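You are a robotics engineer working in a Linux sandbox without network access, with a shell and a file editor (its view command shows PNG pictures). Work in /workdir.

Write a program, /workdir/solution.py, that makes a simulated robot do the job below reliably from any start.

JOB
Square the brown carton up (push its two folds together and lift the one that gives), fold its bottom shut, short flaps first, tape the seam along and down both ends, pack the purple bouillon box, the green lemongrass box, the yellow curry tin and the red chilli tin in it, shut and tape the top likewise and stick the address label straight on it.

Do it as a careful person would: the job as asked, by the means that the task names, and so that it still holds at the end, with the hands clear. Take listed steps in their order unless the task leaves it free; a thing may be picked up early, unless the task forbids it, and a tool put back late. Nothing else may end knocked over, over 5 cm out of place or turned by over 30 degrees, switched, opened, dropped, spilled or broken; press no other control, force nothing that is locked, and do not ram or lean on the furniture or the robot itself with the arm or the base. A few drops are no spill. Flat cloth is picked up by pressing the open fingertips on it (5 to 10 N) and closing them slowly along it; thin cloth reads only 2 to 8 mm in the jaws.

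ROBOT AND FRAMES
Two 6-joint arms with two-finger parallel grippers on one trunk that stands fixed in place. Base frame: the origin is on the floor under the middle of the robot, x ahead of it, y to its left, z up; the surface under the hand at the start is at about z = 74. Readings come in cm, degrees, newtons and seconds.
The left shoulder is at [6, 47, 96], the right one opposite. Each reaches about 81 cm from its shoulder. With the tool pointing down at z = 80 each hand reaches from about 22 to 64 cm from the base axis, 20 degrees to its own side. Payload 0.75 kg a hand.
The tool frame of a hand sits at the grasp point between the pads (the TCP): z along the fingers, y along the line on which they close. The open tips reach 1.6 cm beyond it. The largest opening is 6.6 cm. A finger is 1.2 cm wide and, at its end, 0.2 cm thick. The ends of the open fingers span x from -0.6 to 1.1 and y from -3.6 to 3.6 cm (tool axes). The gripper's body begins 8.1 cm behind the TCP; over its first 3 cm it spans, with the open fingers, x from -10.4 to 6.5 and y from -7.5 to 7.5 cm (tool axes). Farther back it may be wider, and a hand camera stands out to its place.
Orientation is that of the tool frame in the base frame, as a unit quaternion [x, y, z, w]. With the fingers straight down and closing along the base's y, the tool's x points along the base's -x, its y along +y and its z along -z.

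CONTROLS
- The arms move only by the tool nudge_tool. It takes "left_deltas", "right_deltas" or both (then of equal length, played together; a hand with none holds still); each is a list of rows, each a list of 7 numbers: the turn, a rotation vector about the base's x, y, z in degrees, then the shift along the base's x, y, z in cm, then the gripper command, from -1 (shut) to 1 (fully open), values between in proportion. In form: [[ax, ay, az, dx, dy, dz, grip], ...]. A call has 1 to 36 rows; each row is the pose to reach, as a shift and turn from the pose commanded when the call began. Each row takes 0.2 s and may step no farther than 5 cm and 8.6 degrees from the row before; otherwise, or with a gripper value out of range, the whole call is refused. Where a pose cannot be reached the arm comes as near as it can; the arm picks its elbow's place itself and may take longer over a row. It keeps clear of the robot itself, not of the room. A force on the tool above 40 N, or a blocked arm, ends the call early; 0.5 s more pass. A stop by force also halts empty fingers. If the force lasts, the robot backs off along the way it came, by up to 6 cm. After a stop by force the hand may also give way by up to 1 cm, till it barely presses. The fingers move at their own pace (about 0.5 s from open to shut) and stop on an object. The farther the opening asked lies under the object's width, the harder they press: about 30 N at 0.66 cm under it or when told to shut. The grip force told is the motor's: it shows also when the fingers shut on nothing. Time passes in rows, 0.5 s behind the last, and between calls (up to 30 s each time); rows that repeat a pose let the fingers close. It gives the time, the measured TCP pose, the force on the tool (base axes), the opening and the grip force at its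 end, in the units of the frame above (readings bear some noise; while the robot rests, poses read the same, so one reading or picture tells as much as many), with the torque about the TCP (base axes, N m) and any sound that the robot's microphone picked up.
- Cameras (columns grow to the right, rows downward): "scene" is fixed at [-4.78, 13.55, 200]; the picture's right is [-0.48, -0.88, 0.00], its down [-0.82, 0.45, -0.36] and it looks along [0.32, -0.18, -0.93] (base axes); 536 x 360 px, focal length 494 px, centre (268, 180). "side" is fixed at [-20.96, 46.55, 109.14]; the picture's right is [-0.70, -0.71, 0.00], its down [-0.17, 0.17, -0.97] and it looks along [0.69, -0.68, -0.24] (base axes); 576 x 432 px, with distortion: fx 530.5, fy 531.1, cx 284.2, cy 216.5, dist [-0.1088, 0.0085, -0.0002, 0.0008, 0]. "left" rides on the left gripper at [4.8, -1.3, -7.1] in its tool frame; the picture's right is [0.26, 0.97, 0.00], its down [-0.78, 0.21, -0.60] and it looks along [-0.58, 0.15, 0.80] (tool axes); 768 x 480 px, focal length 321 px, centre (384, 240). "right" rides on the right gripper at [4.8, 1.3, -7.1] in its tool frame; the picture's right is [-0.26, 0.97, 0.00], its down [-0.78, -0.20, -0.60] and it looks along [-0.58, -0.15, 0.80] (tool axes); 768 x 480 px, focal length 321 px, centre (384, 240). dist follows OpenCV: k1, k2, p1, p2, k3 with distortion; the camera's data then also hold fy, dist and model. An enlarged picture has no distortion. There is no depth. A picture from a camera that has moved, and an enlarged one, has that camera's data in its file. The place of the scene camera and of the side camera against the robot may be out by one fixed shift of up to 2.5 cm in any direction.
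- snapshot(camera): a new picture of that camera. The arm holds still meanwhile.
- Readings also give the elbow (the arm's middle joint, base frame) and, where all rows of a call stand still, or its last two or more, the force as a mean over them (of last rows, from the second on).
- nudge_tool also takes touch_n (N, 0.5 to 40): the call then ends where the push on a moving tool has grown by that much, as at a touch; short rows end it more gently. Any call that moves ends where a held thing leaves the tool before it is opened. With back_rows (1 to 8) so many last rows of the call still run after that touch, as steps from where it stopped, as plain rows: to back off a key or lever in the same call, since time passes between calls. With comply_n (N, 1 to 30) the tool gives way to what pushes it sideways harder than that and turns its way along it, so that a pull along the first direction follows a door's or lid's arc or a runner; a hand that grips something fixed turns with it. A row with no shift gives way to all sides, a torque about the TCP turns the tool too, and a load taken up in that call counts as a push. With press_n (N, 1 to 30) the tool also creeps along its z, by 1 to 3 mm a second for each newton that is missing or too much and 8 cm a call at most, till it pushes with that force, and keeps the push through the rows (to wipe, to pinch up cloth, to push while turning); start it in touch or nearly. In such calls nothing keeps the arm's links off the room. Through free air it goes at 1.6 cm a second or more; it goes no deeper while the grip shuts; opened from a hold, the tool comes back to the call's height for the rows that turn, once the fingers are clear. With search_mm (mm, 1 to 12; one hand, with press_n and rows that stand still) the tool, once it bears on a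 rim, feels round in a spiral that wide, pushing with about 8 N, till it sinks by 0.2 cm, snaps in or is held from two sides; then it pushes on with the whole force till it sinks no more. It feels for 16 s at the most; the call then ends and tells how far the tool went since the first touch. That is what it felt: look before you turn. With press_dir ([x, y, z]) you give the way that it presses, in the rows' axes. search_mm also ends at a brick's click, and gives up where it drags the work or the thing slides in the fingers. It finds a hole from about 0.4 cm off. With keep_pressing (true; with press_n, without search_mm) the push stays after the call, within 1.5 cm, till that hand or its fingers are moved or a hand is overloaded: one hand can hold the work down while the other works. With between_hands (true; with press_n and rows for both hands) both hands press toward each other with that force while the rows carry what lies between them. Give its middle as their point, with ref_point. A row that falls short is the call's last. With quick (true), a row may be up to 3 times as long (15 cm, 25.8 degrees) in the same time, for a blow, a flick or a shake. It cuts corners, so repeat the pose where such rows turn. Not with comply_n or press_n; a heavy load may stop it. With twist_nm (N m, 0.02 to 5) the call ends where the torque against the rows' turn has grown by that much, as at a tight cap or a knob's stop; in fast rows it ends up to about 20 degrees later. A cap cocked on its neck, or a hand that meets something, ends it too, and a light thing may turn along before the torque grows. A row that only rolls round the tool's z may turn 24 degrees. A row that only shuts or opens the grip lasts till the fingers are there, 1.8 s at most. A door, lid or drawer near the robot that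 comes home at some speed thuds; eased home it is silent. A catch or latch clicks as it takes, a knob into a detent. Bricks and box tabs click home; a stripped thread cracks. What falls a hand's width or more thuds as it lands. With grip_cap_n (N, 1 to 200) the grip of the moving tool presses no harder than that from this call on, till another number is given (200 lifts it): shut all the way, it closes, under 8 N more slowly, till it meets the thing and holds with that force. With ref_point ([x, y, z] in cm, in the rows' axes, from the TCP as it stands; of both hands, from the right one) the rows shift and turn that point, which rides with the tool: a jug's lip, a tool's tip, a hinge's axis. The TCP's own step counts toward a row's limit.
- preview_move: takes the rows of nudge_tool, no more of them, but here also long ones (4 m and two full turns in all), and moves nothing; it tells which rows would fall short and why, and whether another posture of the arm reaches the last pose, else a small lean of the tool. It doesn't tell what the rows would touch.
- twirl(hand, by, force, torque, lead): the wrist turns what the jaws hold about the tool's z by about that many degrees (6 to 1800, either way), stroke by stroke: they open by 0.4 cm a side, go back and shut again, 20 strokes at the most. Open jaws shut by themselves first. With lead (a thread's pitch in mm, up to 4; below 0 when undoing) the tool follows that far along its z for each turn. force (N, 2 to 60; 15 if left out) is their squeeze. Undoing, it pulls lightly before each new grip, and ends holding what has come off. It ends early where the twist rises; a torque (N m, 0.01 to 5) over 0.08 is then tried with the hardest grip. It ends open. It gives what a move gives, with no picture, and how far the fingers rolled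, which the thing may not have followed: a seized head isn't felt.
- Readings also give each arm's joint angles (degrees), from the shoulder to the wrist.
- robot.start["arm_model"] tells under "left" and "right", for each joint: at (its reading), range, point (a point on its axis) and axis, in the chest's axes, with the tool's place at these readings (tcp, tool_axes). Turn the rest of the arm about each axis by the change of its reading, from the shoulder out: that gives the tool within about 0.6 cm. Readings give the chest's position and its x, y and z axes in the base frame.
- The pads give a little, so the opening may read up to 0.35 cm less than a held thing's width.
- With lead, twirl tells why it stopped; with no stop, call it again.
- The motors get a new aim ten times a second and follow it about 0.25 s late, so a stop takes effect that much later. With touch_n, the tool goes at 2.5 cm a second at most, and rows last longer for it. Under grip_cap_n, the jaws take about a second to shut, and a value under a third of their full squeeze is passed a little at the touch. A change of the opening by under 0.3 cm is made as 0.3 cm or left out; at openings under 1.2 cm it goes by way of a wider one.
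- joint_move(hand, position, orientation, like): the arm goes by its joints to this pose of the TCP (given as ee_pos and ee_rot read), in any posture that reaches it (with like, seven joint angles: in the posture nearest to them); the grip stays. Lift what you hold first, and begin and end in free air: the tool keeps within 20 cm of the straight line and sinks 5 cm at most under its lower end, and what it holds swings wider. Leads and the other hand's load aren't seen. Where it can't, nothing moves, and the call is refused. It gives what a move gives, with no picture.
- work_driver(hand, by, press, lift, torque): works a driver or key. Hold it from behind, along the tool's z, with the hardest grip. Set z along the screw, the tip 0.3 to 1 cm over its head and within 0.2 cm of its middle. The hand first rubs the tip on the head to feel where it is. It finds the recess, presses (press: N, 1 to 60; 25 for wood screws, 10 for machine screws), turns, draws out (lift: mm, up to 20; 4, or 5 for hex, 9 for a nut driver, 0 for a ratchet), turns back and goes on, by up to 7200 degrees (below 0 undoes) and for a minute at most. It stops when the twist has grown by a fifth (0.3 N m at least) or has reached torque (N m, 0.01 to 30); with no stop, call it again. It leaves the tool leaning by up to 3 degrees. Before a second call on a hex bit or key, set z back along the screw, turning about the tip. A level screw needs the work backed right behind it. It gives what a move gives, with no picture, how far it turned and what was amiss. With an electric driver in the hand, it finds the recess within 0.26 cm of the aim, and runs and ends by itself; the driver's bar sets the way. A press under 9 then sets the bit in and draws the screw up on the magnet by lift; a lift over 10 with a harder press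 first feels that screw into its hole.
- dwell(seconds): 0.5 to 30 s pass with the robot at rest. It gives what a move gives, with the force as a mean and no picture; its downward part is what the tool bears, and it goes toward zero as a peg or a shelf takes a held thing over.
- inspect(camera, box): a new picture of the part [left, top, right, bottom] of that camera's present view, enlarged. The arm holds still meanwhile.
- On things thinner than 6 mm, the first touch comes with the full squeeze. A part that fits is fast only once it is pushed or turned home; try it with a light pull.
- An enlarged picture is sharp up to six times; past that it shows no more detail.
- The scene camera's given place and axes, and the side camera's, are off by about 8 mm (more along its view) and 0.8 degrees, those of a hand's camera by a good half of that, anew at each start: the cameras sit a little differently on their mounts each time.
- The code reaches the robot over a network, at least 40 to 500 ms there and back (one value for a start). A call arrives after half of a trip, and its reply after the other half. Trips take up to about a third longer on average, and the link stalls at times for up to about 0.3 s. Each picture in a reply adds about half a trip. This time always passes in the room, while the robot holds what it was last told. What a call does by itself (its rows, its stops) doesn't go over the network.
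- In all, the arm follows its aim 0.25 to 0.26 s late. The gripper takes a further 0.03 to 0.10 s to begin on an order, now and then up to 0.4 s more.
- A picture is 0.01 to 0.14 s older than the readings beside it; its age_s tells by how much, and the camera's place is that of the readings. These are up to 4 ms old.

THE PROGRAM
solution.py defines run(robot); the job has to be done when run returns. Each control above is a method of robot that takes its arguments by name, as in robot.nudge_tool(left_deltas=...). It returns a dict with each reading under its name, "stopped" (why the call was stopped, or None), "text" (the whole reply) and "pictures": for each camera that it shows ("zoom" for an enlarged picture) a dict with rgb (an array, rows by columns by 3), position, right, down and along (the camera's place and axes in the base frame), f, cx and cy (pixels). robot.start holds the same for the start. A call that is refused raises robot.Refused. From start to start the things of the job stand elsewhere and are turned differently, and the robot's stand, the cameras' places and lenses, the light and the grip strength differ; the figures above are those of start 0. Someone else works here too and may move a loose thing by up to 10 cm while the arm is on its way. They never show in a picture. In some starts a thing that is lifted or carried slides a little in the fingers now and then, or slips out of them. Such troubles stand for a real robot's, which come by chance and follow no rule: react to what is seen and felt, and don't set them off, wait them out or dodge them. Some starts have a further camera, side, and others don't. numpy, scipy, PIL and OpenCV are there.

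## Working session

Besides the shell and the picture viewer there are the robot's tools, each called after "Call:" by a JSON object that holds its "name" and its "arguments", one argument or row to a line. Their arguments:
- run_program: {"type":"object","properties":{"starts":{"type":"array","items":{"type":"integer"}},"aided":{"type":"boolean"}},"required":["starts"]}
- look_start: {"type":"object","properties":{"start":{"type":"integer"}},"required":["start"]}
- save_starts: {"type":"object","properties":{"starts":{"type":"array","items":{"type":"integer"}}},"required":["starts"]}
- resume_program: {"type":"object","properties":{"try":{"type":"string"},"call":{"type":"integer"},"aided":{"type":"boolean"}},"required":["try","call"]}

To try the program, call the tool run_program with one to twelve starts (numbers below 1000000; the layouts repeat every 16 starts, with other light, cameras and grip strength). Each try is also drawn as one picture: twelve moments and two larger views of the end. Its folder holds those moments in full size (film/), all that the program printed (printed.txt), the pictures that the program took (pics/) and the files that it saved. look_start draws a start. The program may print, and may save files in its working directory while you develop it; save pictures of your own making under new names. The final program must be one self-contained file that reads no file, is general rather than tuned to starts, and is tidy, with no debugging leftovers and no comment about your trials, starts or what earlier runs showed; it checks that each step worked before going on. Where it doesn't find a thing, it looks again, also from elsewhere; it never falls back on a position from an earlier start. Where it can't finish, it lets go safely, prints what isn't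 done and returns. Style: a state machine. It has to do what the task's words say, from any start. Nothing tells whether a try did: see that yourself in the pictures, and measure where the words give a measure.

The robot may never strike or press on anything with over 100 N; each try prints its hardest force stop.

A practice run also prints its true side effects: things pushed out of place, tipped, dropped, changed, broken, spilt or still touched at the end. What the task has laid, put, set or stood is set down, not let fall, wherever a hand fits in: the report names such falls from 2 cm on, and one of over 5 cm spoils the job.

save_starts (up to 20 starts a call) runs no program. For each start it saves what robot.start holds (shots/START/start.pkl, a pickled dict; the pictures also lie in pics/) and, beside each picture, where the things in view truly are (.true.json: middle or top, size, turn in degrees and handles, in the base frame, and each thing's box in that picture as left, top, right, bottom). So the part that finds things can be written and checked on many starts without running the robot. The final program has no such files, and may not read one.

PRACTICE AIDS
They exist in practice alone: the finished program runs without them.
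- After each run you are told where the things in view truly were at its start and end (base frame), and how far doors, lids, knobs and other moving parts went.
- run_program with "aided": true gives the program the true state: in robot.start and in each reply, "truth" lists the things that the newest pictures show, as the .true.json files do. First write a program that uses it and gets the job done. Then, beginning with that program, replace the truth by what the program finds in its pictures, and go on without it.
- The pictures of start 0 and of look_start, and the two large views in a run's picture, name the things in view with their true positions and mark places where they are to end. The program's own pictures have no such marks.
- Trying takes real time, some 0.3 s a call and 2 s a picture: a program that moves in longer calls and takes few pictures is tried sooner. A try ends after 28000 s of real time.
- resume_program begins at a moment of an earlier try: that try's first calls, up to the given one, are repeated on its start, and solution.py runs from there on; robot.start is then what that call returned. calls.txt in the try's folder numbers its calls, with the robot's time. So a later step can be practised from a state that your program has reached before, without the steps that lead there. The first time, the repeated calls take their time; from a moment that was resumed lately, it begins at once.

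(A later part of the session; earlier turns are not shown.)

```bash
cd /workdir && wc -l src/*.py && cat src/p6_job.py
```

```text
   163 src/p1_geometry.py
   343 src/p2_arms.py
   276 src/p3_vision.py
   222 src/p4_things.py
   216 src/p5_bench.py
   782 src/p6_job.py
  2002 total


# ------------------------------------------------------------------- the job

TASKS = ('square the carton', 'fold its bottom', 'tape its bottom', 'pack the goods', 'fold its top', 'tape its top', 'stick the label on')
PINCH_U, SCOOP_TILT, SCOOP_DEPTH, TUBE, BENT = 13.0, 50, 2.3, 25.2, 7
GUN_ANGLE, TAPE_PUSH, TAPE_TAIL = 41, 4.5, 4.7
PATIENCE = 22


class Job(Bench):
    """Each state is a method that does one step, checks it and names the next state."""

    # Where to go on after trouble in a state, if not in the same one.
    AFTER_TROUBLE = dict(calibrate='survey', stand_up='make_room', square='make_room', long_flaps='short_flaps',
                         fetch_gun='hold_shut', hang_gun='hold_shut', tape='hold_shut', return_gun='check_tape', check_tape='hold_shut')

    def __init__(self, robot):
        super().__init__(robot)
        self.done, self.depth, self.gun_home, self.gun_grip, self.sag = 0, None, None, None, None

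    def run(self, state='survey'):
        effort = {}
        while state:
            stage = state, self.done, len(self.packed)
            effort[stage] = effort.get(stage, 0) + 1
            if effort[stage] > PATIENCE:
                self.let_go()
                print('Not done: ' + ', '.join(TASKS[self.done:]) + '.')
                return
            try:
                state = getattr(self, state)()
            except (Trouble, self.hands.robot.Refused) as trouble:
                print(f'{state}: {trouble}')
                effort[stage] += 3
                self.let_go()
                state = self.AFTER_TROUBLE.get(state, state)
        print('The carton is packed, taped and labelled.')

    def let_go(self):
        """Put down what is held, open the hands and take them away; each part is tried whatever the others do."""
        def clear(arm):
            arm.held = np.zeros((0, 3))
            arm.goal = arm.pose
            arm.grip(min(OPEN, arm.width + 2.5), grip_cap_n=200)
            if self.hands.room(arm, arm.q) < 3 or arm.tip[2] < TABLE + 15:
                back = shifted(arm.goal, -4 * arm.goal[:3, 2])
                arm.move([back, shifted(back, Z * 6)], cm=1.5, loaded=True)
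        put_back, self.put_back = self.put_back, None
        for step in [put_back] * bool(put_back) + [lambda: clear(self.right), lambda: clear(self.left),
                                                   lambda: self.park(self.right), lambda: self.park(self.left)]:
            try:
                step()
            except (Trouble, self.hands.robot.Refused) as trouble:
                print(f'while letting go: {trouble}')

    # Looking round

    def survey(self):
        self.eyes.forget()
        self.hands.obstacles = {'unseen': [block(np.eye(4), (19, 85), (-100, 100), (0, 84))]}
        self.park(self.left, self.right)
        for view in self.views(self.flat.region, self.hands.arms):
            place = self.flat.seek(view)
            if place is not None:
                self.eyes.errors[30:] = place
                if self.eyes.calibrate(view if view.arm else self.eyes.scene(at(on_table(*place), FLAT_CARTON), 9), FLAT_CARTON):
                    return 'calibrate'
        raise Trouble('did not find the flat carton')

    def calibrate(self):
        """Picture the carton from widely different postures, which shows each joint's offset."""
        middle, rng = at(on_table(*self.eyes.errors[30:]), (7.5, 0, 0)), self.hands.rng
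        for arm in self.hands.arms:
            postures = []
            while len(postures) < 40:
                eye = middle + rng.uniform((max(-24, 21 - middle[0]), -25, 22), (14, 25, 38)) + Y * 8 * arm.sign
                T = arm.look_pose(eye, middle + rng.normal(0, (4, 4, 0)), heading(rng.uniform(0, 360)) + Z * rng.uniform(-0.3, 0.5))
                postures += [q for q in arm.postures(T) if arm.margin(q) > 8 and abs(q[3]) < 120 and self.hands.room(arm, q) > 5][:1]
            spread, chosen = np.array(postures) * (1, 1, 1, 0.6, 1, 0.3), [0]
            while len(chosen) < 9:
                chosen.append(int(np.linalg.norm(spread[:, None] - spread[chosen], axis=2).min(1).argmax()))
            fitted = 0
            while chosen:
                k = min(chosen, key=lambda k: np.abs(postures[k] - arm.q).sum())
                chosen.remove(k)
                arm.travel(postures[k])
                self.hands.call('dwell', seconds=0.5)
                fitted += self.eyes.calibrate(self.eyes.hand(arm, balance=True), FLAT_CARTON)
            self.park(arm)
            if fitted < 6:
                raise Trouble(f'the {arm.side} camera\'s pictures of the carton do not agree')
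        return 'take_stock'

    def take_stock(self):
        for things in ([self.flat], self.goods + [self.label], [self.gun]):
            self.locate(things, self.hands.arms)
        del self.hands.obstacles['unseen']
        self.edge = min(thing.points[:, 0].min() for thing in self.goods + [self.flat])
        self.border = min(22, max(good.points[:, 1].max() for good in self.goods) + 2.5)
        self.work = V(np.clip(self.edge + 11.5, 40, 41), -14.5, -46)
        return 'make_room'

    # Squaring the carton

    @staticmethod
    def scoop_pose(T, v, z):
        return T @ tip_pose(aim(tilt(Y, SCOOP_TILT), X), V(PINCH_U, v, z), 3.5)

    @staticmethod
    def raising(T, table, *stages):
        """Tool poses under the carton's near edge, by its angle, by how far its far edge has slid on and by the opening."""
        return [T @ pose(aim(tilt(Y, min(SCOOP_TILT, 92 - BENT - a)), X), V(PINCH_U, 12.7 + slid, table + 0.5) - TUBE * V(0, cosd(a), -sind(a)))
                @ pose(p=(0, -width / 2, SCOOP_DEPTH - TIP)) for a, slid, width in stages]

    def scoop_path(self, T):
        return [self.scoop_pose(T, -13.8, z) for z in (8, 0)] + self.raising(T, 0, (5, 0, OPEN), (45, 1, 0), (90, -13, 0))

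    def holding_down(self, T, blocks):
        """The left hand's way down onto the flat carton, as near to the right hand as it reaches, or None."""
        for x, y in ((3, -2), (1, -3), (-1, -4), (-3, -4)):
            p = at(T, (x, y, 1.2))
            for lean in (25, 35, 44):
                path = [tip_pose(aim(tilt((p - self.left.shoulder) * (1, 1, 0), lean), -Z), p + Z * z) for z in (7, 0)]
                if self.hands.allows(self.left, path, blocks, OPEN):
                    return path
        return None

    def sweep(self, place):
        """Places that the flat carton passes on its way to a new one."""
        return [place_of(blend(self.flat.posed(self.flat.place) @ pose(p=7.5 * X), on_table(*place) @ pose(p=7.5 * X), t) @ pose(p=-7.5 * X))
                for t in np.linspace(0, 1, 5)]

    def in_the_way(self, blocks):
        return [good for good in self.goods if distance(blocks, at(good.pose, good.hull)).min() < 0.4]

    def scoop_place(self):
        """The nearest place of the flat carton at which the right hand has room to scoop it up."""
        rim = grid(*self.flat.extents[0][:2], (1, 1), 9)[::9]
        fixed, now = self.gun.blocks() + self.label.blocks(), at(self.flat.pose, rim)
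        low, high = np.minimum(now.min(0), (0, -49, 0)), np.maximum(now.max(0), (63, 20, 99))
        room = min(0.8, distance(fixed, now).min() - 0.05)
        moves = [(np.hypot(x, y) + 0.3 * abs(a), x, y, a) for x in np.arange(-9, 18, 1.5) for y in np.arange(-12, 13, 1.5) for a in range(-24, 41, 4)]
        best = None
        for cost, x, y, a in sorted(moves):
            if best and cost > best[0]:
                break
            middle = at(self.flat.pose, 7.5 * X) + (x, y, 0)
            place = place_of(pose(turn(Z, self.flat.place[2] + a), middle) @ pose(p=-7.5 * X))
            T, spare = on_table(*place), 0.9 * (cost > 0)
            start = self.scoop_pose(T, -13.8, 0)
            hand = at(start, self.right.shapes[-1])
            if min(start[0, 3] - self.edge + 1.5, distance(FURNITURE[1:], hand).min() + 0.3, distance(fixed, hand).min() - 0.5) < spare:
                continue
            if self.right.plan(self.scoop_path(T))[0] < 5 + spare * 3 or not self.holding_down(shifted(T, -Y * spare), fixed):
                continue
            way = self.sweep(place)
            swept = np.vstack([at(on_table(*p), rim) for p in way])
            if distance(fixed, swept).min() > room and (swept >= low - 0.1).all() and (swept <= high + 0.1).all():
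                blocks = [b for p in way[1:] if cost > 0 for b in self.flat.blocks(p)] + [block(T, (2, 22), (-28, -12), (0, 5))]
                cost += 7 * len(self.in_the_way(blocks))
                if not best or cost < best[0]:
                    best = cost, place, blocks
        if not best:
            raise Trouble('no room to pick the carton up')
        return best[1:]

    def make_room(self):
        """Clear the goods from where the carton is worked on, and draw it to where it can be picked up."""
        self.park(self.left, self.right)
        self.locate([self.flat] + self.goods, self.hands.arms)
        place, needed = self.scoop_place()
        needed += [block(on_table(*self.work), (-15, 15), (-15, 15), (0, 18), 15)]
        blocking = self.in_the_way(needed) or [good for good in self.goods if not self.gettable(good, good.place)]
        if blocking:
            if not any(self.move_aside(good, needed) for good in blocking):
                raise Trouble('no free place for the goods')
            return 'make_room'
        if norm(place - self.flat.place) < 0.1:
            return 'stand_up'
        arm, old = self.right, self.flat.place
        away = bearing(at(self.flat.pose, 7.5 * X) - arm.shoulder) - old[2]
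        K = tip_pose(aim(tilt(heading(away), 15), -heading(away)), V(7.5, 0, 1.0))
        arm.grip(OPEN, hold=0)
        arm.goto([shifted(self.flat.pose @ K, Z * 6), on_table(*place) @ K])
        self.sight(self.flat, arm)
        arm.move(shifted(self.flat.pose @ K, Z * 1.0))
        arm.feel(-Z, 3)
        sink = arm.goal[2, 3] - (self.flat.pose @ K)[2, 3] - 0.3
        arm.move([shifted(on_table(*p) @ K, Z * sink) for p in self.sweep(place)], cm=1, deg=3, loaded=True)
        arm.shift(Z * 7, loaded=True)
        self.park(arm)
        self.locate([self.flat], self.hands.arms)
        if norm(self.flat.place - place) > 0.7 * norm(old - place) + 0.7:
            raise Trouble('the carton did not follow the hand')
        return 'make_room'

    def stand_up(self):
        """While the left hand holds the carton down, slide a finger under its back flap; raise it on its far edge and grip it."""
        left, arm = self.hands.arms
        self.hands.move({}, {left: OPEN, arm: OPEN}, hold=0)
        arm.goto(self.scoop_path(self.flat.pose))
        self.sight(self.flat, arm)
        hold = self.holding_down(self.flat.pose, self.hands.blocks(['carton']))
        if not hold:
            raise Trouble('no place to hold the carton down')
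        left.goto(hold)
        left.move(shifted(hold[1], Z * 0.8), cm=2)
        left.feel(-Z, 3.5)
        press = -Z * 2.3 + unit((left.shoulder - left.tip) * (1, 1, 0)) * 1.3
        left.shift(press, cm=0.8, loaded=True)
        self.sight(self.flat, arm)
        T = self.flat.pose
        arm.move(self.scoop_pose(T, -13.8, 0.8), cm=2)
        table = at(arm.feel(-Z, 3), (0, 3.5, TIP))[2] - TABLE
        scoop = lambda *steps: [self.scoop_pose(T, v, table + z) for v, z in steps]
        arm.move(scoop((-13.8, 0.25), (-11.8, 0.3)), cm=0.35, loaded=True)
        arm.move(scoop((-11.5, 1.8), (-10.7, 4.5)), cm=0.4, hold=10, loaded=True)
        arm.move(scoop((-11.3, 1.0), (-10.3, 0.7)), cm=0.7, loaded=True)
        if arm.lag @ T[:3, 1] > 0.9:
            raise Trouble('the finger did not get under the flap')
        left.move([shifted(left.goal, -1.3 * press), shifted(left.goal, Z * 10 - press)], cm=1.5, loaded=True)
        self.park(left)
        stages = [(a, a / 45, np.interp(a, (10, 33, 37), (OPEN, 1.3, 0))) for a in np.linspace(6, 39, 18)]
        stages += stages[-1:] * 3
        arm.play(self.raising(T, table, *stages), [width for *_, width in stages], loaded=True)
        if not 0.06 < arm.width < 0.55:
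            raise Trouble('the back flap is not between the fingers')
        rise = self.raising(T, table, (55, -2, 0), (70, -7, 0), (90, -13, 0))
        arm.move([shifted(R, Z * z) for R, z in zip(rise, (1, 2.5, 2.5))], cm=2, loaded=True, carrying=True)
        arm.shift(Z * (TABLE + TUBE - 1.5 - arm.tip[2]), cm=0.7, loaded=True)
        arm.grip(1.4)
        arm.shift(-Z * 2.3, cm=0.6, loaded=True)
        arm.grip(0, hold=2)
        if arm.width < 0.06:
            raise Trouble('missed the flap')
        self.depth = TABLE + TUBE - arm.tip[2]
        del self.hands.obstacles['carton']
        return 'square'

    def square(self):
        """With the carton in the air, push its left fold round until the creases stay square; then set it down."""
        left, right = self.hands.arms
        tip_level = TABLE + TUBE - self.depth
        back = pose(turn(Z, -45), (40.3, -13, TABLE + 7))
        held = lambda T: T @ tip_pose(aim(tilt(-Y, BENT), X), V(0, (FLAP - self.depth) * sind(BENT), tip_level - TABLE))
        right.move([shifted(blend(right.goal, held(back), 0.15), Z * 5), held(back)], carrying=True)
        self.hands.obstacles['carton'] = [block(back, (-25, 14), (-1.5, 1.5), (0, TUBE))]

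        def post(angle, off=0.0):
            along, out = -heading(angle), heading(angle + 90)
            pointing = -60 + 0.45 * (wrap(bearing(-out) - 45) + 60)
            return tip_pose(aim(heading(pointing), -Z), at(back, -9 * X + 11 * along + (0.4 + off) * out + Z * (TUBE - 9)))
        left.grip(0, hold=0)
        left.goto([shifted(post(0, 8), Z * 6), post(0, 6)] + [post(a) for a in range(0, 140, 20)])
        left.move([post(0, 6), post(0, 1)])
        self.box, first = Box((0, 0, -45), 88, False), 0
        for _ in range(3):
            left.move([post(a) for a in np.linspace(first, 152, 12)], cm=2, hold=5, loaded=True)
            left.move([post(a) for a in np.linspace(152, 85, 6)[1:]] + [post(80, 3)], loaded=True)
            first = 80
        left.move(post(80, 8))
        down = on_table(*self.work) @ pose(p=(-2, 6.8, 0))
        self.hands.move({left: shifted(left.goal, V(-3, 14, 4)), right: held(down)}, cm=1.5, loaded=True)
        right.grip(4)
        right.move(down @ tip_pose(aim(tilt(Y, 20), X), Z * (TUBE + 3)), loaded=True)
        self.box = Box(self.work, 88, False)
        self.note(self.box)
        self.park(left, right)
        self.see_box()
        if abs(self.box.state[3] - 90) > 9:
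            raise Trouble('the carton is not square')
        self.done = 1
        return 'short_flaps'

    # Folding

    def pinch_flap(self, arm, k, x, leans, goal=None, angles=()):
        """Take hold of a flap in a way that lets the hand carry the carton to a goal and turn the flap to the angles.
< truncated lines 288-499 >
...ed(swivels, key=abs)])
        fit = Fit(views, 'tape', model, start, (0.6, 0.3, 0.6, 1.5, 3, 1.5), 16)
        if fit.share < 0.17 or fit.count < 35:
            raise Trouble('cannot see how the gun hangs')
        self.gun_grip = inv(nudged(fit.x, np.zeros(3)) @ G)
        self.right.held = at(inv(self.gun_grip), GUN_TAPE.reshape(-1, 3)[::3])

    def roll(self, *waypoints, borne=False, cm=0.6, deg=3):
        """Move the roller through places given as for with_gun; unless the carton bears it, note the arm's sag."""
        self.right.move([shifted(self.with_gun(*w), Z * self.sag) for w in waypoints], cm=cm, deg=deg, loaded=True, carrying=True)
        if not borne:
            self.sag = self.right.lag[2]

    def hear(self, sound, otherwise):
        if sound not in self.hands.heard:
            raise Trouble(otherwise)

    def tape(self):
        """Roll the tape up the right wall, along the seam and down the left wall, then tip the blade into it.
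        Tape that is being laid is heard ripping off its roll."""
        left, right = self.hands.arms
        end = 11 + BOARD + 1.2
        lean = next((lean for lean in range(-21, -6, 3) if right.postures(self.with_gun(end, 0.3, lean))[0][2] > 52), -6)
        self.roll((end + 2.5, -3.5, lean), (end + 1, -TAPE_TAIL, lean), cm=1.5, deg=4)
        for push in np.arange(TAPE_PUSH - 1, 9):
            self.roll((end, -TAPE_TAIL, lean, -push), borne=True, cm=0.8)
            if 'rip' in self.hands.heard:
                break
        self.hear('rip', 'the tape did not stick to the right wall')
        self.roll((end, -TAPE_TAIL, lean, -push - 2), (end, 0.3, lean, -push - 2), (end, 2.5, lean + 6), (10, 2.4, 5), borne=True)
        self.see_box(left, needed=False)
        self.roll((10, -1, 5), (1, -1, 5), borne=True)
        self.hear('rip', 'the tape did not stick to the seam')
        top = self.box.pose @ pose(p=Z * self.box.top)
        brace = lambda camera, y, z: top @ tip_pose(aim(tilt(V(0.45, -1, 0), 52), camera * V(1, 0.45, 0)), V(-4, y, z), camera * OPEN / 2)
        way = lambda camera: [brace(camera, 11, 7), brace(camera, 8, 2.5), brace(camera, 5.3, 1.2), brace(camera, 5.8, -3.3)]
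        left.move([shifted(left.goal, Z * 8), shifted(left.goal, top[:3, :3] @ V(-4, 6, 11))], OPEN, cm=1.5, loaded=True)
        camera = left.choose((1, -1), way)
        left.goto(way(camera))
        left.move(way(camera)[1:], cm=1.2, loaded=True)
        self.see_box(left, needed=False)
        self.roll((-10.2, -1, 8), (-10.2, 1.8, 8), borne=True)
        self.roll((-end - 0.5, 1.8, 58), (-end - 1, -0.8, 58), cm=2, deg=5)
        self.roll((-end, -0.8, 58, TAPE_PUSH), (-end - 1, -1, 58), borne=True, cm=0.8)
        self.roll((-end - 1, -2.4, 58), cm=1)
        self.roll((-end, -2.4, 58, TAPE_PUSH), (-end, -TAPE_TAIL, 58, TAPE_PUSH))
        for lean in (40, 32, 24, 16):
            self.roll((-end, -TAPE_TAIL, lean, TAPE_PUSH * 0.8), borne=True)
            if 'snap' in self.hands.heard:
                break
        self.hear('snap', 'the blade did not cut the tape')
        self.roll((-14.5, -4.5, 35), (-15, 2.5, 42), cm=1.5, deg=6)
        left.move(way(camera)[2::-1], loaded=True)
        return 'return_gun'

    def lay_gun(self):
        """Set the gun's nose on the table where it lay, and lower the handle."""
        arm, home = self.right, self.gun_home
        if arm.width < 1.4:
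            raise Trouble('the gun has slipped from the hand')
        x = at(inv(self.box.pose), at(arm.pose @ inv(self.gun_grip), ROLLER))[0]
        out = min(4, 46 - norm((home[:3, 3] - arm.shoulder)[:2]))
        lay = [shifted(home, home[:3, 0] * s + Z * (z - 3)) for s, z in
               ((out, 26), (out, 19.5), (out - 3.4, 16.3), (out - 6.5, 12), ((out - 6.5) / 2, 7.3), (0, 3.2))]
        over = [self.with_gun(max(x, -11), 4, 25 * (x < 0)), self.with_gun(max(x, 0), 4, 0), self.with_gun(14, 4, 0)]
        arm.move(over + self.gun_lift(home)[-2:2:-1] + lay[:1], deg=8, loaded=True, carrying=True)
        arm.move(lay[1:], cm=1.5, loaded=True, carrying=True)
        arm.held = np.zeros((0, 3))
        arm.grip(OPEN)
        arm.shift(Z * 11, loaded=True)
        self.gun.place, self.gun_home = place_of(home @ pose(np.diag([1, -1, -1]), HANDLE * (-1, 1, 0))), None
        self.note(self.gun)

    def return_gun(self):
        self.park(self.left)
        self.put_back = None
        self.lay_gun()
        self.park(self.right)
        self.locate([self.gun], [self.right])
        return 'check_tape'

    def check_tape(self):
        box = self.box
        self.see_box()
        seam = at(box.pose, [(x, y, box.top) for x in np.arange(-10.5, 11, 0.5) for y in (-0.7, 0.7)])
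        aside = box.pose[:3, 1] * 4.7
        shares = [coverage(self.eyes.scene(box.points), seam, aside)]
        self.hands.move({}, {arm: OPEN for arm in self.hands.arms}, hold=0)
        for arm in self.hands.arms:
            end = at(box.pose, [(-11.35 * arm.sign, y, box.top - z) for z in (0.8, 1.6, 2.4, 3.2) for y in (-0.7, 0.7)])
            sides = [box.pose[:3, :3] @ V(-x * arm.sign, y, 14) for x in (11, 16) for y in (-6, 0, 6)]
            shares.append(coverage(self.peek(arm, end.mean(0), sides), end, aside))
            self.park(arm)
        if None in shares or shares[0] < 0.93 or min(shares) < 0.85:
            raise Trouble('the tape does not cover the seam and both ends')
        self.done = 6 if box.upright else 3
        return 'stick_label' if box.upright else 'turn_over'

    def hold_shut(self):
        """After trouble with the taping: press the long flaps down again for another strip."""
        box, left = self.box, self.left
        self.see_box()
        press = lambda x, z: box.pose @ tip_pose(aim(tilt(X, 45), -X), V(x, 0, box.top + z))
        left.grip(OPEN, hold=0)
        left.goto([press(-5, 8), press(-6.3, -3)])
        left.move([press(-5, 0.5), press(-6.3, -3)], cm=1, hold=3, loaded=True)
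        self.check_shut()
        self.see_box(left)
        return 'fetch_gun'

    # Turning over and packing

    def turn_over(self):
        """Clasp two opposite edges, roll the carton over about the line between the hands and set it down."""
        box, corner = self.box, V(11.35 - 3.3 * sind(40), 3.3 * cosd(40) - 7.85, 0)
        spot, last = V(self.work[0], self.work[1] + 1.5), -88
        self.see_box()

        def clasp(arm, middle, line, roll, pitch, press):
            B = pose(turn(heading(line), roll) @ turn(Z, line - bearing(corner)), middle)
            inward = arm.sign * heading(-40)
            R = B[:3, :3] @ aim(inward, Z)
            return tip_pose(turn(np.cross(Z, R[:, 2]), 90 - pitch) @ R, at(B, -arm.sign * corner + inward * press))

        def legs(way):
            a, b, c = at(box.pose, Z * 11.5), V(43, -8, TABLE + 23), V(*spot, TABLE + 6.4)
            line = box.state[2] + bearing(corner)
            return [[(a + Z * 5, line, 0, 50, -5.5), (a, line, 0, 50, -4.5)], [(a, line, 0, 50, 1.3)],
                    [(a + Z * 5, line, 0, 50, 1.3), (b, -85, 0, 90, 1.6)], [(b, -85, way * r, 90, 1.6) for r in range(30, 181, 30)],
                    [(c + Z * 7, last, 180, 50, 1.3), (c, last, 180, 50, 1.3)],
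                    [(c, last, 180, 50, -1), (c + Z * 2, last, 180, 48, -4.5), (c + Z * 8, last, 180, 48, -7)]]
        path = lambda arm, way: [clasp(arm, *x) for leg in legs(way) for x in leg]
        way = max((1, -1), key=lambda way: min(arm.plan(path(arm, way))[0] for arm in self.hands.arms))
        self.hands.move({}, {arm: OPEN for arm in self.hands.arms}, hold=0)
        for arm in self.hands.arms:
            arm.goto(path(arm, way))
        self.see_box(*self.hands.arms)
        for k, (leg, cm) in enumerate(zip(legs(way), (2, 1, 2, 2, 1.5, 1.5))):
            self.hands.move({arm: [clasp(arm, *x) for x in leg] for arm in self.hands.arms}, cm=cm, deg=6, loaded=k > 0)
        self.box = Box((*spot, last + bearing(corner)), 90, True)
        self.note(self.box)
        return 'open_top'

    def open_top(self):
        """Bend the long flaps outward, so that the hand fits in."""
        left, right = self.hands.arms
        box = self.box
        self.park(left, right)
        self.see_box()
        self.centre_box()
        pinches = {right: (FRONT, self.pinch_flap(right, FRONT, 3, (-30, -15, 0, 15, 30), angles=(-55,))),
                   left: (BACK, self.pinch_flap(left, BACK, 5, (45,), angles=(-55,)))}
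        flare = lambda angles, r=5.3, **how: self.hands.move(
            {arm: [box.hinge(k) @ shifted(pinch(a, r), Y * min(0, a + 20) / 15 * (arm is left)) for a in angles]
             for arm, (k, pinch) in pinches.items()}, loaded=True, **how)
        flare((-20, -37, -55), deg=5, hold=6)
        flare((-37, -24))
        self.hands.move({}, {left: 4, right: 4}, loaded=True)
        flare((-24,), 12.5)
        box.flaps[[FRONT, BACK]] = -24
        self.note(box)
        self.park(left, right)
        self.see_box()
        if box.flaps[[FRONT, BACK]].max() > -14:
            raise Trouble('the top does not stay open')
        return 'pack'

    def packing_path(self, good, K, facing, roll):
        """Tool poses down into the carton: the boxes lie side by side in its middle, clear of the short flaps' swing,
        and each tin stands on a box. The hand rolls to reach a side while its body stays between the flaps."""
        pitch = min(0, 15 - np.degrees(np.arccos(-K[2, 2])))
        path = []
        for z, share in ((19.5 - good.level, 0), (8, 0), (4, 1), (0, 1)):
            T = pose(turn(X, roll * good.row * share) @ turn(Z, facing) @ turn(Y, pitch) @ turn(Z, -bearing(K[:3, 0])))
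            foot = V(0, (3.7 if good.round else 3.25) * good.row * share, good.level + z - at(T, good.hull)[:, 2].min())
            path.append(self.box.pose @ shifted(T, foot) @ K)
        return path

    def pack(self):
        arm, box, good = self.right, self.box, self.loose[0]
        self.park(self.left, self.right)
        self.see_box()
        if self.find_inside(good, arm, glance=True):
            return 'pack' if self.loose else 'short_flaps'
        self.locate(self.loose, self.hands.arms)
        grasps = list(self.packing_grasps(good, good.place))
        if not grasps:
            self.bring_in_reach(good)
            return 'pack'
        K = arm.choose(grasps, lambda K: [good.pose @ K])
        self.take(good, arm, K)
        good.level = self.floor_for(good)

        def worth(how):
            path = self.packing_path(good, K, *how)
            hand = np.vstack([at(T, arm.shapes[round(good.width + 1)]) for T in dense(path, 1.5)])
            return box.room_inside(hand) - how[1] / 50 + min(arm.plan(path)[0], 5)
        try:
            how = max([(facing, roll) for facing in (0, 180) for roll in range(8, 21, 2)], key=worth)
            arm.goto(self.packing_path(good, K, *how))
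            self.check_grip(good, arm)
            self.see_box(arm)
            path = self.packing_path(good, K, *how)
            arm.move(path[0])
            arm.settle(path[0], 1)
            path = [shifted(T, arm.lag) for T in path]
            arm.move(path[1], cm=2, carrying=True)
            arm.move(path[2:], cm=1.2, loaded=True, carrying=True)
            if arm.lag[2] < -1:
                path[2:] = [shifted(T, box.pose[:3, 1] * 0.7 * good.row) for T in path[2:]]
                arm.move(path[2:], cm=1.2, loaded=True, carrying=True)
        finally:
            good.level = 0.0
        self.release(good, arm)
        arm.move(path[2::-1], cm=2, loaded=True)
        if not self.find_inside(good, arm):
            raise Trouble(f'the {good.name} is not in the carton')
        return 'pack' if self.loose else 'short_flaps'

    def floor_for(self, good):
        return 2 * BOARD + sum(g.height for g in self.packed if g.row == good.row)

    def find_inside(self, good, arm, glance=False):
        """Look into the carton for a good; one that is found there counts as packed."""
        x, y = self.box.state[:2]
        target = V(x, y, TABLE + 3)
        view = self.eyes.scene(self.box.points) if glance else self.peek(arm, target, [Z * 31 + heading(a) * 2 for a in (0, 180)])
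        good.level = self.floor_for(good)
        place = good.seek(view, (x - 10, x + 10, y - 10, y + 10))
        if place is None or (np.abs(at(inv(self.box.pose), V(*place[:2], 0))[:2]) > (10, 6.5)).any():
            good.level = 0.0
            return False
        good.place = place
        good.fit([view], place)
        self.hands.obstacles.pop(good.name, None)
        self.packed.append(good)
        self.done = 3 if self.loose else 4
        return True

    # The label

    def stick_label(self):
        """Draw the label off its feeder, lay it along the back flap and dab it down with the other hand."""
        left, right = self.hands.arms
        box, label = self.box, self.label
        self.see_box()
        self.locate([label], self.hands.arms)
        flat_hand = aim(tilt(X, 65), -Y)
        end = lambda x, z=0.0: label.pose @ tip_pose(flat_hand, V(x - 5.7, 0, 7.5 + z))
        left.grip(3.5, hold=0)
        left.goto([end(-5, 3), end(-3), end(1.3), end(-8, 15)])
        self.sight(label, left)
        left.move(end(-2.5))
        left.settle(end(-2.5), 1)
        left.shift(label.pose[:3, 0] * 3.8, cm=1)
        left.grip(0)
        left.move([end(-2, 1.5), end(-6, 6), end(-8, 15)], cm=0.9, loaded=True)
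        top = lambda: box.pose @ pose(p=(0, 3, box.top))
        lay = lambda x, z: top() @ tip_pose(flat_hand, V(x, 0, z))
        dab = lambda x, z: top() @ tip_pose(aim(tilt(V(-1, 1, 0), 25), -Y), V(x, 0, z))
        right.grip(0, hold=0)
        right.goto([dab(11, 9), dab(3, 0), dab(-4, 0)])
        left.held = grid((-4, 4), (-7, 7), (2, 12), 3)
        left.goto([lay(-2.5, 13), lay(-4.4, 0.6)])
        self.see_box(right, needed=False)
        left.move(lay(-2.5, 11))
        left.move([lay(-2.5, 6.3), lay(-3.5, 4), lay(-4.4, 0.6)], cm=0.8, loaded=True)
        left.held = np.zeros((0, 3))
        right.move([dab(3.8, 3), dab(3.8, -0.6), dab(3.8, -0.6), dab(3.8, 1.5), dab(0, 1.5), dab(0, -0.6)], cm=1.2, loaded=True)
        left.grip(0.8)
        left.move(lay(-8, 1.2), cm=0.5, loaded=True)
        left.move(lay(-14, 6))
        for x in (-2.5, -4.6):
            right.move([shifted(right.goal, Z * 2.1), dab(x, 1.5), dab(x, -0.6)], cm=1.2, loaded=True)
        right.shift(Z * 8, loaded=True)
        self.park(left, right)
        return 'check_label'

    def check_label(self):
        box, label = self.box, self.label
        self.see_box()
        label.level = box.top - 7.5
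        if not label.fit([self.eyes.scene(box.points)], place_of(box.pose @ pose(p=3 * Y)), 2.0, 25):
            raise Trouble('the label is not on the carton')
        if abs(wrap(label.place[2] - box.state[2])) > 6:
            raise Trouble('the label is askew')
        self.done = 7
        return None


def run(robot):
    Job(robot).run()
```

```bash
cd /workdir && sed -n 286,502p src/p6_job.py
```

```text
        arm.grip(5, hold=0)
        arm.goto(path(how))
        self.see_box(arm)
        arm.move(self.box.hinge(k) @ flap_pinch(self.box.flaps[k], *how, 5.3, x), cm=1.5)
        arm.grip(0)
        if arm.width < 0.06:
            raise Trouble('missed the flap')
        return lambda a, r=5.3: flap_pinch(a, *how, r, x)

    def centre_box(self):
        """Slide the carton by its front flap to where both hands can work on it."""
        box, arm = self.box, self.right
        if norm(box.state[:2] - self.work[:2]) < 1.5 and abs(wrap(box.state[2] - self.work[2])) < 5.5:
            return
        pinch = self.pinch_flap(arm, FRONT, 3, (-30, -15, 0, 15, 30), self.work)
        start, K = box.pose, inv(box.pose) @ arm.goal
        arm.move([blend(start, on_table(*self.work), t) @ K for t in np.linspace(0, 1, 7)[1:]], cm=2, loaded=True)
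        box.state[:3] = self.work
        arm.grip(3)
        arm.move(box.hinge(FRONT) @ pinch(box.flaps[FRONT], 12), loaded=True)
        self.see_box(arm)

    def short_flaps(self):
        """Fold each short flap right round to its wall, so that it stays level; the other hand steadies the carton."""
        left, right = self.hands.arms
        box = self.box
        if box.flaps[FRONT] > 30:
            return 'long_flaps'
        self.see_box()
        self.centre_box()
        if RIGHT in box.unbent:
            pinch = self.pinch_flap(right, RIGHT, 0, (0,), angles=(50,))
            hinge = box.hinge(RIGHT)
            box.unbent.remove(RIGHT)
            right.move([hinge @ pinch(a) for a in (17, 34, 50)], deg=6, hold=2, loaded=True)
            right.move([hinge @ pinch(a) for a in (35, 20)], hold=0, loaded=True)
            right.grip(OPEN, hold=0)
            right.move(shifted(hinge @ pinch(10), Z * 4.5), loaded=True)
            box.flaps[RIGHT] = 20
            self.see_box(right)
        self.hands.move({}, {left: OPEN, right: OPEN}, hold=0)
        ready = lambda camera, first, out: [fingertip(on_flap(first, r, 1.2, -1.5 * camera), camera, out) for r in (10.5, 5.6)]
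        stop = lambda camera, off: fingertip(V(-1.5 * camera, -0.45 - off, -1.2), camera, 35)
        first = {LEFT: min(box.flaps[LEFT], 0) - 8, RIGHT: min(box.flaps[RIGHT], 20) - 8}
        paths = {(right, RIGHT): lambda c: ready(c, first[RIGHT], 20) + [T for _, T, _ in tuck(c, first[RIGHT], 20)],
                 (left, LEFT): lambda c: [shifted(stop(c, 3), Z * 3), stop(c, 0)] + [T for _, T, _ in tuck(c, first[LEFT], 35)]}
        camera = {}
        for (arm, k), path in paths.items():
            placed = lambda c: [box.hinge(k) @ T for T in path(c)]
            camera[k] = arm.choose((1, -1), placed)
            arm.goto(placed(camera[k]))
        self.see_box(left, right)
        self.hands.move({left: [box.hinge(LEFT) @ stop(camera[LEFT], off) for off in (2, 0)],
                         right: box.hinge(RIGHT) @ ready(camera[RIGHT], first[RIGHT], 20)[1]}, cm=1.5)
        if right.lag[2] < -1.2:
            box.flaps[RIGHT] = 0
            raise Trouble('a finger has landed on the right flap')
        way_back, blocked = {}, False
        for arm, k, out in ((right, RIGHT, 20), (left, LEFT, 35)):
            if arm is left:
                box.flaps[RIGHT] = 90
                self.see_box(left, needed=False)
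                box.unbent.clear()
                left.move([box.hinge(k) @ T for T in (stop(camera[k], 1.5), ready(camera[k], first[k], out)[1])], loaded=True)
            rows = [(a, box.hinge(k) @ T, width) for a, T, width in tuck(camera[k], first[k], out)]
            _, poses, widths = zip(*rows + rows[-1:] * 4)
            arm.play(poses, widths, loaded=True)
            for _ in range(2):
                if arm.pose[2, 3] - poses[-1][2, 3] > 0.8:
                    arm.grip(widths[-1] + 1.4)
                    arm.move(poses[-1], cm=0.6, loaded=True)
                    arm.grip(widths[-1], hold=3)
            blocked |= arm.lag[2] < -2.2
            rows = [row[1:] for row in rows[::-1] if row[0] >= 88]
            way_back[arm] = rows + [(shifted(rows[-1][0], Z * z), OPEN) for z in (2, 4, 6, 7)]
        self.hands.call('dwell', seconds=4)
        self.hands.play({arm: [T for T, _ in rows] for arm, rows in way_back.items()},
                        {arm: [w for _, w in rows] for arm, rows in way_back.items()}, loaded=True)
        box.flaps[[LEFT, RIGHT]] = 87
        self.hands.move({left: shifted(left.goal, Z * 3 - 7 * box.hinge(LEFT)[:3, 1]), right: shifted(right.goal, Z * 2 - 5 * box.hinge(RIGHT)[:3, 1] - 2 * box.pose[:3, 1])})
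        views = self.see_box(left, right)
        box.flaps[[LEFT, RIGHT]] = [box.short_flap_angle(k, views) for k in (LEFT, RIGHT)]
        LOG('    short flaps', box.flaps)
        if blocked or box.flaps[[LEFT, RIGHT]].min() < 78:
            raise Trouble('a short flap does not stay down')
        return 'long_flaps'

    def long_flaps(self):
        """The left hand holds the back flap while the right one shuts the front flap; then it shuts its own and holds both down."""
        left, right = self.hands.arms
        box = self.box

        def front(a, off=0.1):
            p = on_flap(a, np.interp(a, (50, 90), (5.5, 5.3)), off, 1.5) + give(a, 2.2)
            return box.hinge(FRONT) @ fingertip(p, -1, np.interp(a, (50, 90), (22, 28)))

        def back(p, roll, width):
            R = aim(tilt(-X, 45), X)
            return box.hinge(BACK) @ tip_pose(turn(X, -roll) @ R, p + 5 * X, -np.sign(R[1, 1]) * width / 2)
        pinch = lambda a: back(on_flap(a, 5.3, -BOARD / 2) + Y * max(a, 0) / 60, a, 0)
        push = [(V(0, y, z), roll, width) for y, z, roll, width in
                ((6.1, 2.3, 54, 0.9), (6.5, 2.0, 48, 1.5), (6.9, 1.7, 42, 2.1), (7.1, 1.3, 36, 2.7), (7.1, 0.9, 30, 3.3), (7.1, 0.4, 24, 3.9),
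                 (7.0, -0.1, 18, 4.5), (6.8, -0.7, 12, 4.5), (6.5, -1.3, 6, 4.5), (6.1, -2.0, 0, 4.5), (5.6, -2.6, 0, 4.5), (5.3, -3, 0, 4.5))]
        box.flaps[[FRONT, BACK]] = np.minimum(box.flaps[[FRONT, BACK]], 50)
        self.centre_box()
        self.hands.move({}, {left: 5, right: OPEN}, hold=0)
        a, b = min(box.flaps[FRONT], 45), min(box.flaps[BACK], 45)
        right.goto([front(a, 4), front(a), front(45), front(90)])
        left.goto([pinch(b) @ pose(p=-6.5 * Z), pinch(b), pinch(60), back(*push[-1])])
        self.see_box(left, right)
        a, b = min(box.flaps[FRONT], 45), min(box.flaps[BACK], 45)
        self.hands.move({left: pinch(b), right: front(a, 1.5)}, cm=1.5)
        left.grip(0)
        if left.width < 0.06:
            raise Trouble('missed the back flap')
        b = min(b, 2)
        left.move(pinch(b), loaded=True)
        right.move([front(x) for x in np.r_[np.arange(a, 88, 15), 90, 96]], cm=0.8, loaded=True)
        if norm(right.lag) > 2.5:
            raise Trouble('the front flap is stuck')
        box.flaps[[FRONT, BACK]] = 90, b
        self.see_box(left, needed=False)
        self.hands.move({left: [pinch(x) for x in (15, 30, 45, 60)], right: front(96)}, deg=6, loaded=True)
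        box.flaps[BACK] = 30
        push += push[-1:] * 3
        left.play([back(*row) for row in push], [width for *_, width in push], loaded=True)
        box.flaps[:] = 90
        self.check_shut()
        right.shift(Z * 10 - 3 * box.pose[:3, 1], loaded=True)
        self.note(box)
        self.park(right)
        self.see_box(left)
        self.done = 5 if box.upright else 2
        return 'fetch_gun'

    def check_shut(self):
        """The left hand, which presses on both flaps, must have come to rest astride the seam at the height of shut flaps."""
        if abs(self.left.tip[2] - TABLE - self.box.top - 0.2) > 1 or abs(self.left.lag @ self.box.pose[:3, 1]) > 1.8:
            raise Trouble('the long flaps are not shut')

    # Taping

    def gun_lift(self, home):
        """From the grip on the lying gun's handle: up, half round so that the camera is below, and tilted out."""
        arm, box = self.right, self.box
        grip, R = home[:3, 3], home[:3, :3]
        aside = at(box.pose, (19, -3, box.top + 22))
        first, last = bearing(grip - arm.shoulder), bearing(aside - arm.shoulder)
        above = lambda t: arm.shoulder + heading(first + t * (last - first)) * 38 + Z * 21
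        path = [pose(R, grip + (above(0) - grip) * (1 - cosd(a), 1 - cosd(a), sind(a))) for a in (20, 40, 60, 90)]
        total = (box.state[2] - 90 - bearing(R[:, 0])) % 360 - 360 * (wrap(bearing(R[:, 0]) - first) < 0)
        path += [pose(turn(Z, total * k / 4) @ R, above(k / 8)) for k in range(1, 5)]
        return path + [pose(box.pose[:3, :3] @ aim(tilt(Y, 55), -Y), aside)]

    def fetch_gun(self):
        """Lift the gun by its handle, so that it hangs nose down. After a slip it still goes back to where it first lay."""
        arm, gun = self.right, self.gun
        self.locate([gun], [arm])
        grip = lambda T, twist: T @ pose(aim(-Z, heading(twist)), HANDLE + Z * (GUN_LEVEL + 0.1))
        path = lambda twist: [shifted(grip(gun.pose, twist), Z * 9), grip(gun.pose, twist)] + self.gun_lift(grip(gun.pose, twist))
        twist = max(range(-16, 17, 2), key=lambda twist: min(arm.plan(path(twist))[0], 4) - abs(twist) / 10)
        arm.grip(OPEN, hold=0)
        arm.goto(path(twist))
        self.sight(gun, arm)
        arm.move(grip(gun.pose, twist), cm=1.5)
        arm.grip(0, grip_cap_n=200)
        if not 1.4 < arm.width < 3:
            raise Trouble('missed the gun\'s handle')
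        if self.gun_home is None:
            self.gun_home = grip(gun.pose, twist)
        self.gun_grip, self.put_back = pose(aim(V(cosd(GUN_ANGLE), 0, -sind(GUN_ANGLE)), X), HANDLE - Z * 0.4), self.lay_gun
        arm.move(path(twist)[2:], deg=8, loaded=True, carrying=True)
        del self.hands.obstacles[gun.name]
        return 'hang_gun'

    def hang_gun(self):
        """Measure how the gun hangs; in a lighter grip, swivel it to the angle at which the arm reaches both ends of the carton."""
        arm, wrist = self.right, pose(p=-HAND * Z)
        show = self.with_gun(17, 2.5, 3)
        for swivels in range(3):
            arm.move(show, cm=2.5, deg=4, hold=3, loaded=True, carrying=True)
            self.see_gun(range(-30, 37, 2))
            miss = np.degrees(np.arccos(self.gun_grip[0, 2])) - GUN_ANGLE
            if abs(miss) < 5 or swivels == 2:
                break
            arm.grip(0, grip_cap_n=6)
            arm.move(show @ wrist @ pose(turn(Y, 15 * np.sign(miss) - 2)) @ inv(wrist), deg=3, hold=3, loaded=True, carrying=True)
            arm.grip(0, grip_cap_n=200)
            self.gun_grip = self.gun_grip @ pose(turn(Y, miss))
        arm.move(self.with_gun(17, 2.5, 3), cm=1.5, deg=3, hold=3, loaded=True, carrying=True)
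        self.see_gun([0])
        self.sag = arm.lag[2]
        return 'tape'

    def with_gun(self, x, z, lean, push=0.0):
        """Tool pose that sets the roller at x and z and has it push along the seam; arm, wrist and pads give under that."""
        T = gun_pose(x, z, lean) @ self.gun_grip
        moment = push * (T[2, 3] - z) + 1.6 * (x - T[0, 3])
        return self.box.pose @ pose(turn(Y, -0.06 * moment) @ T[:3, :3], T[:3, 3] + V(0.39 * push, 0.14 * abs(push), self.box.top))

    def see_gun(self, swivels):
        """Fit the gun's pose in the hand, starting from the likeliest of some turns about the line between the pads."""
        tool, G = self.right.pose, inv(self.gun_grip)
        views = [self.eyes.hand(self.left), self.eyes.scene(at(tool @ G, GUN_TAPE), 8)]
        model = lambda x: at(tool @ nudged(x, np.zeros(3)) @ G, GUN_TAPE)
        start = likeliest(views, 'tape', model, [V(0, 0, 0, 0, a, 0) for a in sorted(swivels, key=abs)])
        fit = Fit(views, 'tape', model, start, (0.6, 0.3, 0.6, 1.5, 3, 1.5), 16)
        if fit.share < 0.17 or fit.count < 35:
            raise Trouble('cannot see how the gun hangs')
        self.gun_grip = inv(nudged(fit.x, np.zeros(3)) @ G)
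        self.right.held = at(inv(self.gun_grip), GUN_TAPE.reshape(-1, 3)[::3])

    def roll(self, *waypoints, borne=False, cm=0.6, deg=3):
        """Move the roller through places given as for with_gun; unless the carton bears it, note the arm's sag."""
        self.right.move([shifted(self.with_gun(*w), Z * self.sag) for w in waypoints], cm=cm, deg=deg, loaded=True, carrying=True)
        if not borne:
            self.sag = self.right.lag[2]
```

```bash
cd /workdir && for s in 48 50 51 55 61; do echo "--- $s"; grep '^!!\|STOP' runs/105_start$s/log.txt | cut -c1-200; done; ls runs/105_start48 | head -50; ls runs/105_start48 | wc -l
```

```text
--- 48
!! hang_gun: cannot see how the gun hangs
!! hang_gun: cannot see how the gun hangs
!! hang_gun: cannot see how the gun hangs
!! hang_gun: cannot see how the gun hangs
!! hang_gun: cannot see how the gun hangs
!! hang_gun: cannot see how the gun hangs
!! Not done: tape its top, stick the label on.
--- 50
176 238s short_flaps:1577 nudge L4 tip[31.1 -9.1 87.5] lag[0.1 0.2 -0.8] a1 F[-1 0 -0] w2.34 STOP stopped in row 2 (left hand): the held thing left the tool; the commanded pose is now the measured one
!! short_flaps: a short flap does not stay down
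!! short_flaps: a short flap does not stay down
!! short_flaps: a short flap does not stay down
665 899s short_flaps:1572 nudge R25 tip[48 -21.1 85.2] lag[-0.2 -1.3 -5.8] a4 F[-1 0 1] w5.70 STOP stopped in row 17 (right hand): the force on the tool passed its limit at 46 N (the readings are from
!! short_flaps: stopped in row 17 (right hand): the force on the tool passed its limit at 46 N (the readings are from after the stop); the commanded pose is now the measured one
!! short_flaps: a short flap does not stay down
732 995s short_flaps:1572 nudge L28 tip[34.2 -7.1 79.7] lag[0.2 0.4 -0.4] a0 F[-4 10 -1] w2.27 STOP stopped in row 25 (left hand): the held thing left the tool; the commanded pose is now the measured 
!! tape: the blade did not cut the tape
!! tape: out of the left arm's reach
!! tape: out of the left arm's reach
!! tape out of the left arm's reach
--- 51
569 1100s short_flaps:1572 nudge L28 tip[34.8 -7 80.2] lag[-0.2 0.6 -0.9] a2 F[0 -2 2] w2.46 STOP stopped in row 25 (left hand): the held thing left the tool; the commanded pose is now the measured on
570 1102s short_flaps:1572 nudge L8 tip[35 -6.9 80.8] lag[-0.3 0.6 -1.5] a2 F[-1 0 -0] w2.35 STOP stopped in row 7 (left hand): the held thing left the tool; the commanded pose is now the measured one
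571 1105s short_flaps:1572 nudge L8 tip[35 -7 81.1] lag[-0.3 0.6 -1.8] a2 F[1 -4 -2] w2.35 STOP stopped in row 8 (left hand): the held thing left the tool; the commanded pose is now the measured one
574 1110s short_flaps:1577 nudge L4 tip[34.9 -6.9 80.8] lag[-0.3 0.5 -1.5] a2 F[-0 0 2] w2.27 STOP stopped in row 2 (left hand): the held thing left the tool; the commanded pose is now the measured on
!! check_tape: the tape does not cover the seam and both ends
!! check_tape: the tape does not cover the seam and both ends
!! check_tape: the tape does not cover the seam and both ends
!! check_tape: the tape does not cover the seam and both ends
!! check_tape: the tape does not cover the seam and both ends
!! check_tape: the tape does not cover the seam and both ends
!! Not done: tape its top, stick the label on.
--- 55
!! stand_up: no place to hold the carton down
!! stand_up: no place to hold the carton down
!! stand_up: no place to hold the carton down
!! stand_up: no place to hold the carton down
!! stand_up: no place to hold the carton down
!! stand_up: no place to hold the carton down
!! Not done: square the carton, fold its bottom, tape its bottom, pack the goods, fold its top, tape its top, stick the label on.
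--- 61
162 262s stand_up:1435 nudge R2 tip[36.7 -32.6 76.7] lag[0 -0.1 -0.6] a1 F[-5 -1 9] w6.46 STOP stopped in row 2 (right hand): the force on the tool passed its limit at 41 N (the readings are from afte
!! stand_up: stopped in row 2 (right hand): the force on the tool passed its limit at 41 N (the readings are from after the stop); the commanded pose is now the measured one
!! stand_up: the back flap is not between the fingers
336 580s short_flaps:1577 nudge L4 tip[32.9 -9.8 91.5] lag[0.1 1.5 -4.8] a6 F[-0 1 2] w2.45 STOP stopped in row 2 (right hand): the held thing left the tool; the commanded pose is now the measured one
!! short_flaps: a short flap does not stay down
!! check_tape: the tape does not cover the seam and both ends
485 891s fetch_gun:1677 nudge R36 tip[43.5 -52.5 115.8] lag[0.3 2.4 -0.4] a43 F[6 -1 5] w0.00 | heard: thud STOP stopped in row 31 (right hand): the held thing left the tool; the commanded pose is now
!! fetch_gun: stopped in row 31 (right hand): the held thing left the tool; the commanded pose is now the measured one
!! while letting go: the gun has slipped from the hand
!! fetch_gun: did not find the tape gun
!! fetch_gun: did not find the tape gun
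!! fetch_gun: did not find the tape gun
!! fetch_gun did not find the tape gun
box_192.pkl
box_193.pkl
box_197.pkl
box_205.pkl
box_213.pkl
box_217.pkl
box_225.pkl
box_235.pkl
box_241.pkl
box_247.pkl
box_273.pkl
box_279.pkl
box_299.pkl
box_310.pkl
box_316.pkl
box_325.pkl
box_330.pkl
box_337.pkl
box_342.pkl
box_349.pkl
box_360.pkl
box_361.pkl
box_384.pkl
box_412.pkl
box_423.pkl
box_445.pkl
box_466.pkl
box_478.pkl
box_501.pkl
box_524.pkl
box_534.pkl
box_557.pkl
box_583.pkl
box_593.pkl
box_598.pkl
box_606.pkl
box_614.pkl
box_618.pkl
box_626.pkl
box_638.pkl
box_644.pkl
box_650.pkl
box_677.pkl
box_683.pkl
box_710.pkl
box_716.pkl
box_743.pkl
box_749.pkl
box_776.pkl
box_782.pkl
323
```

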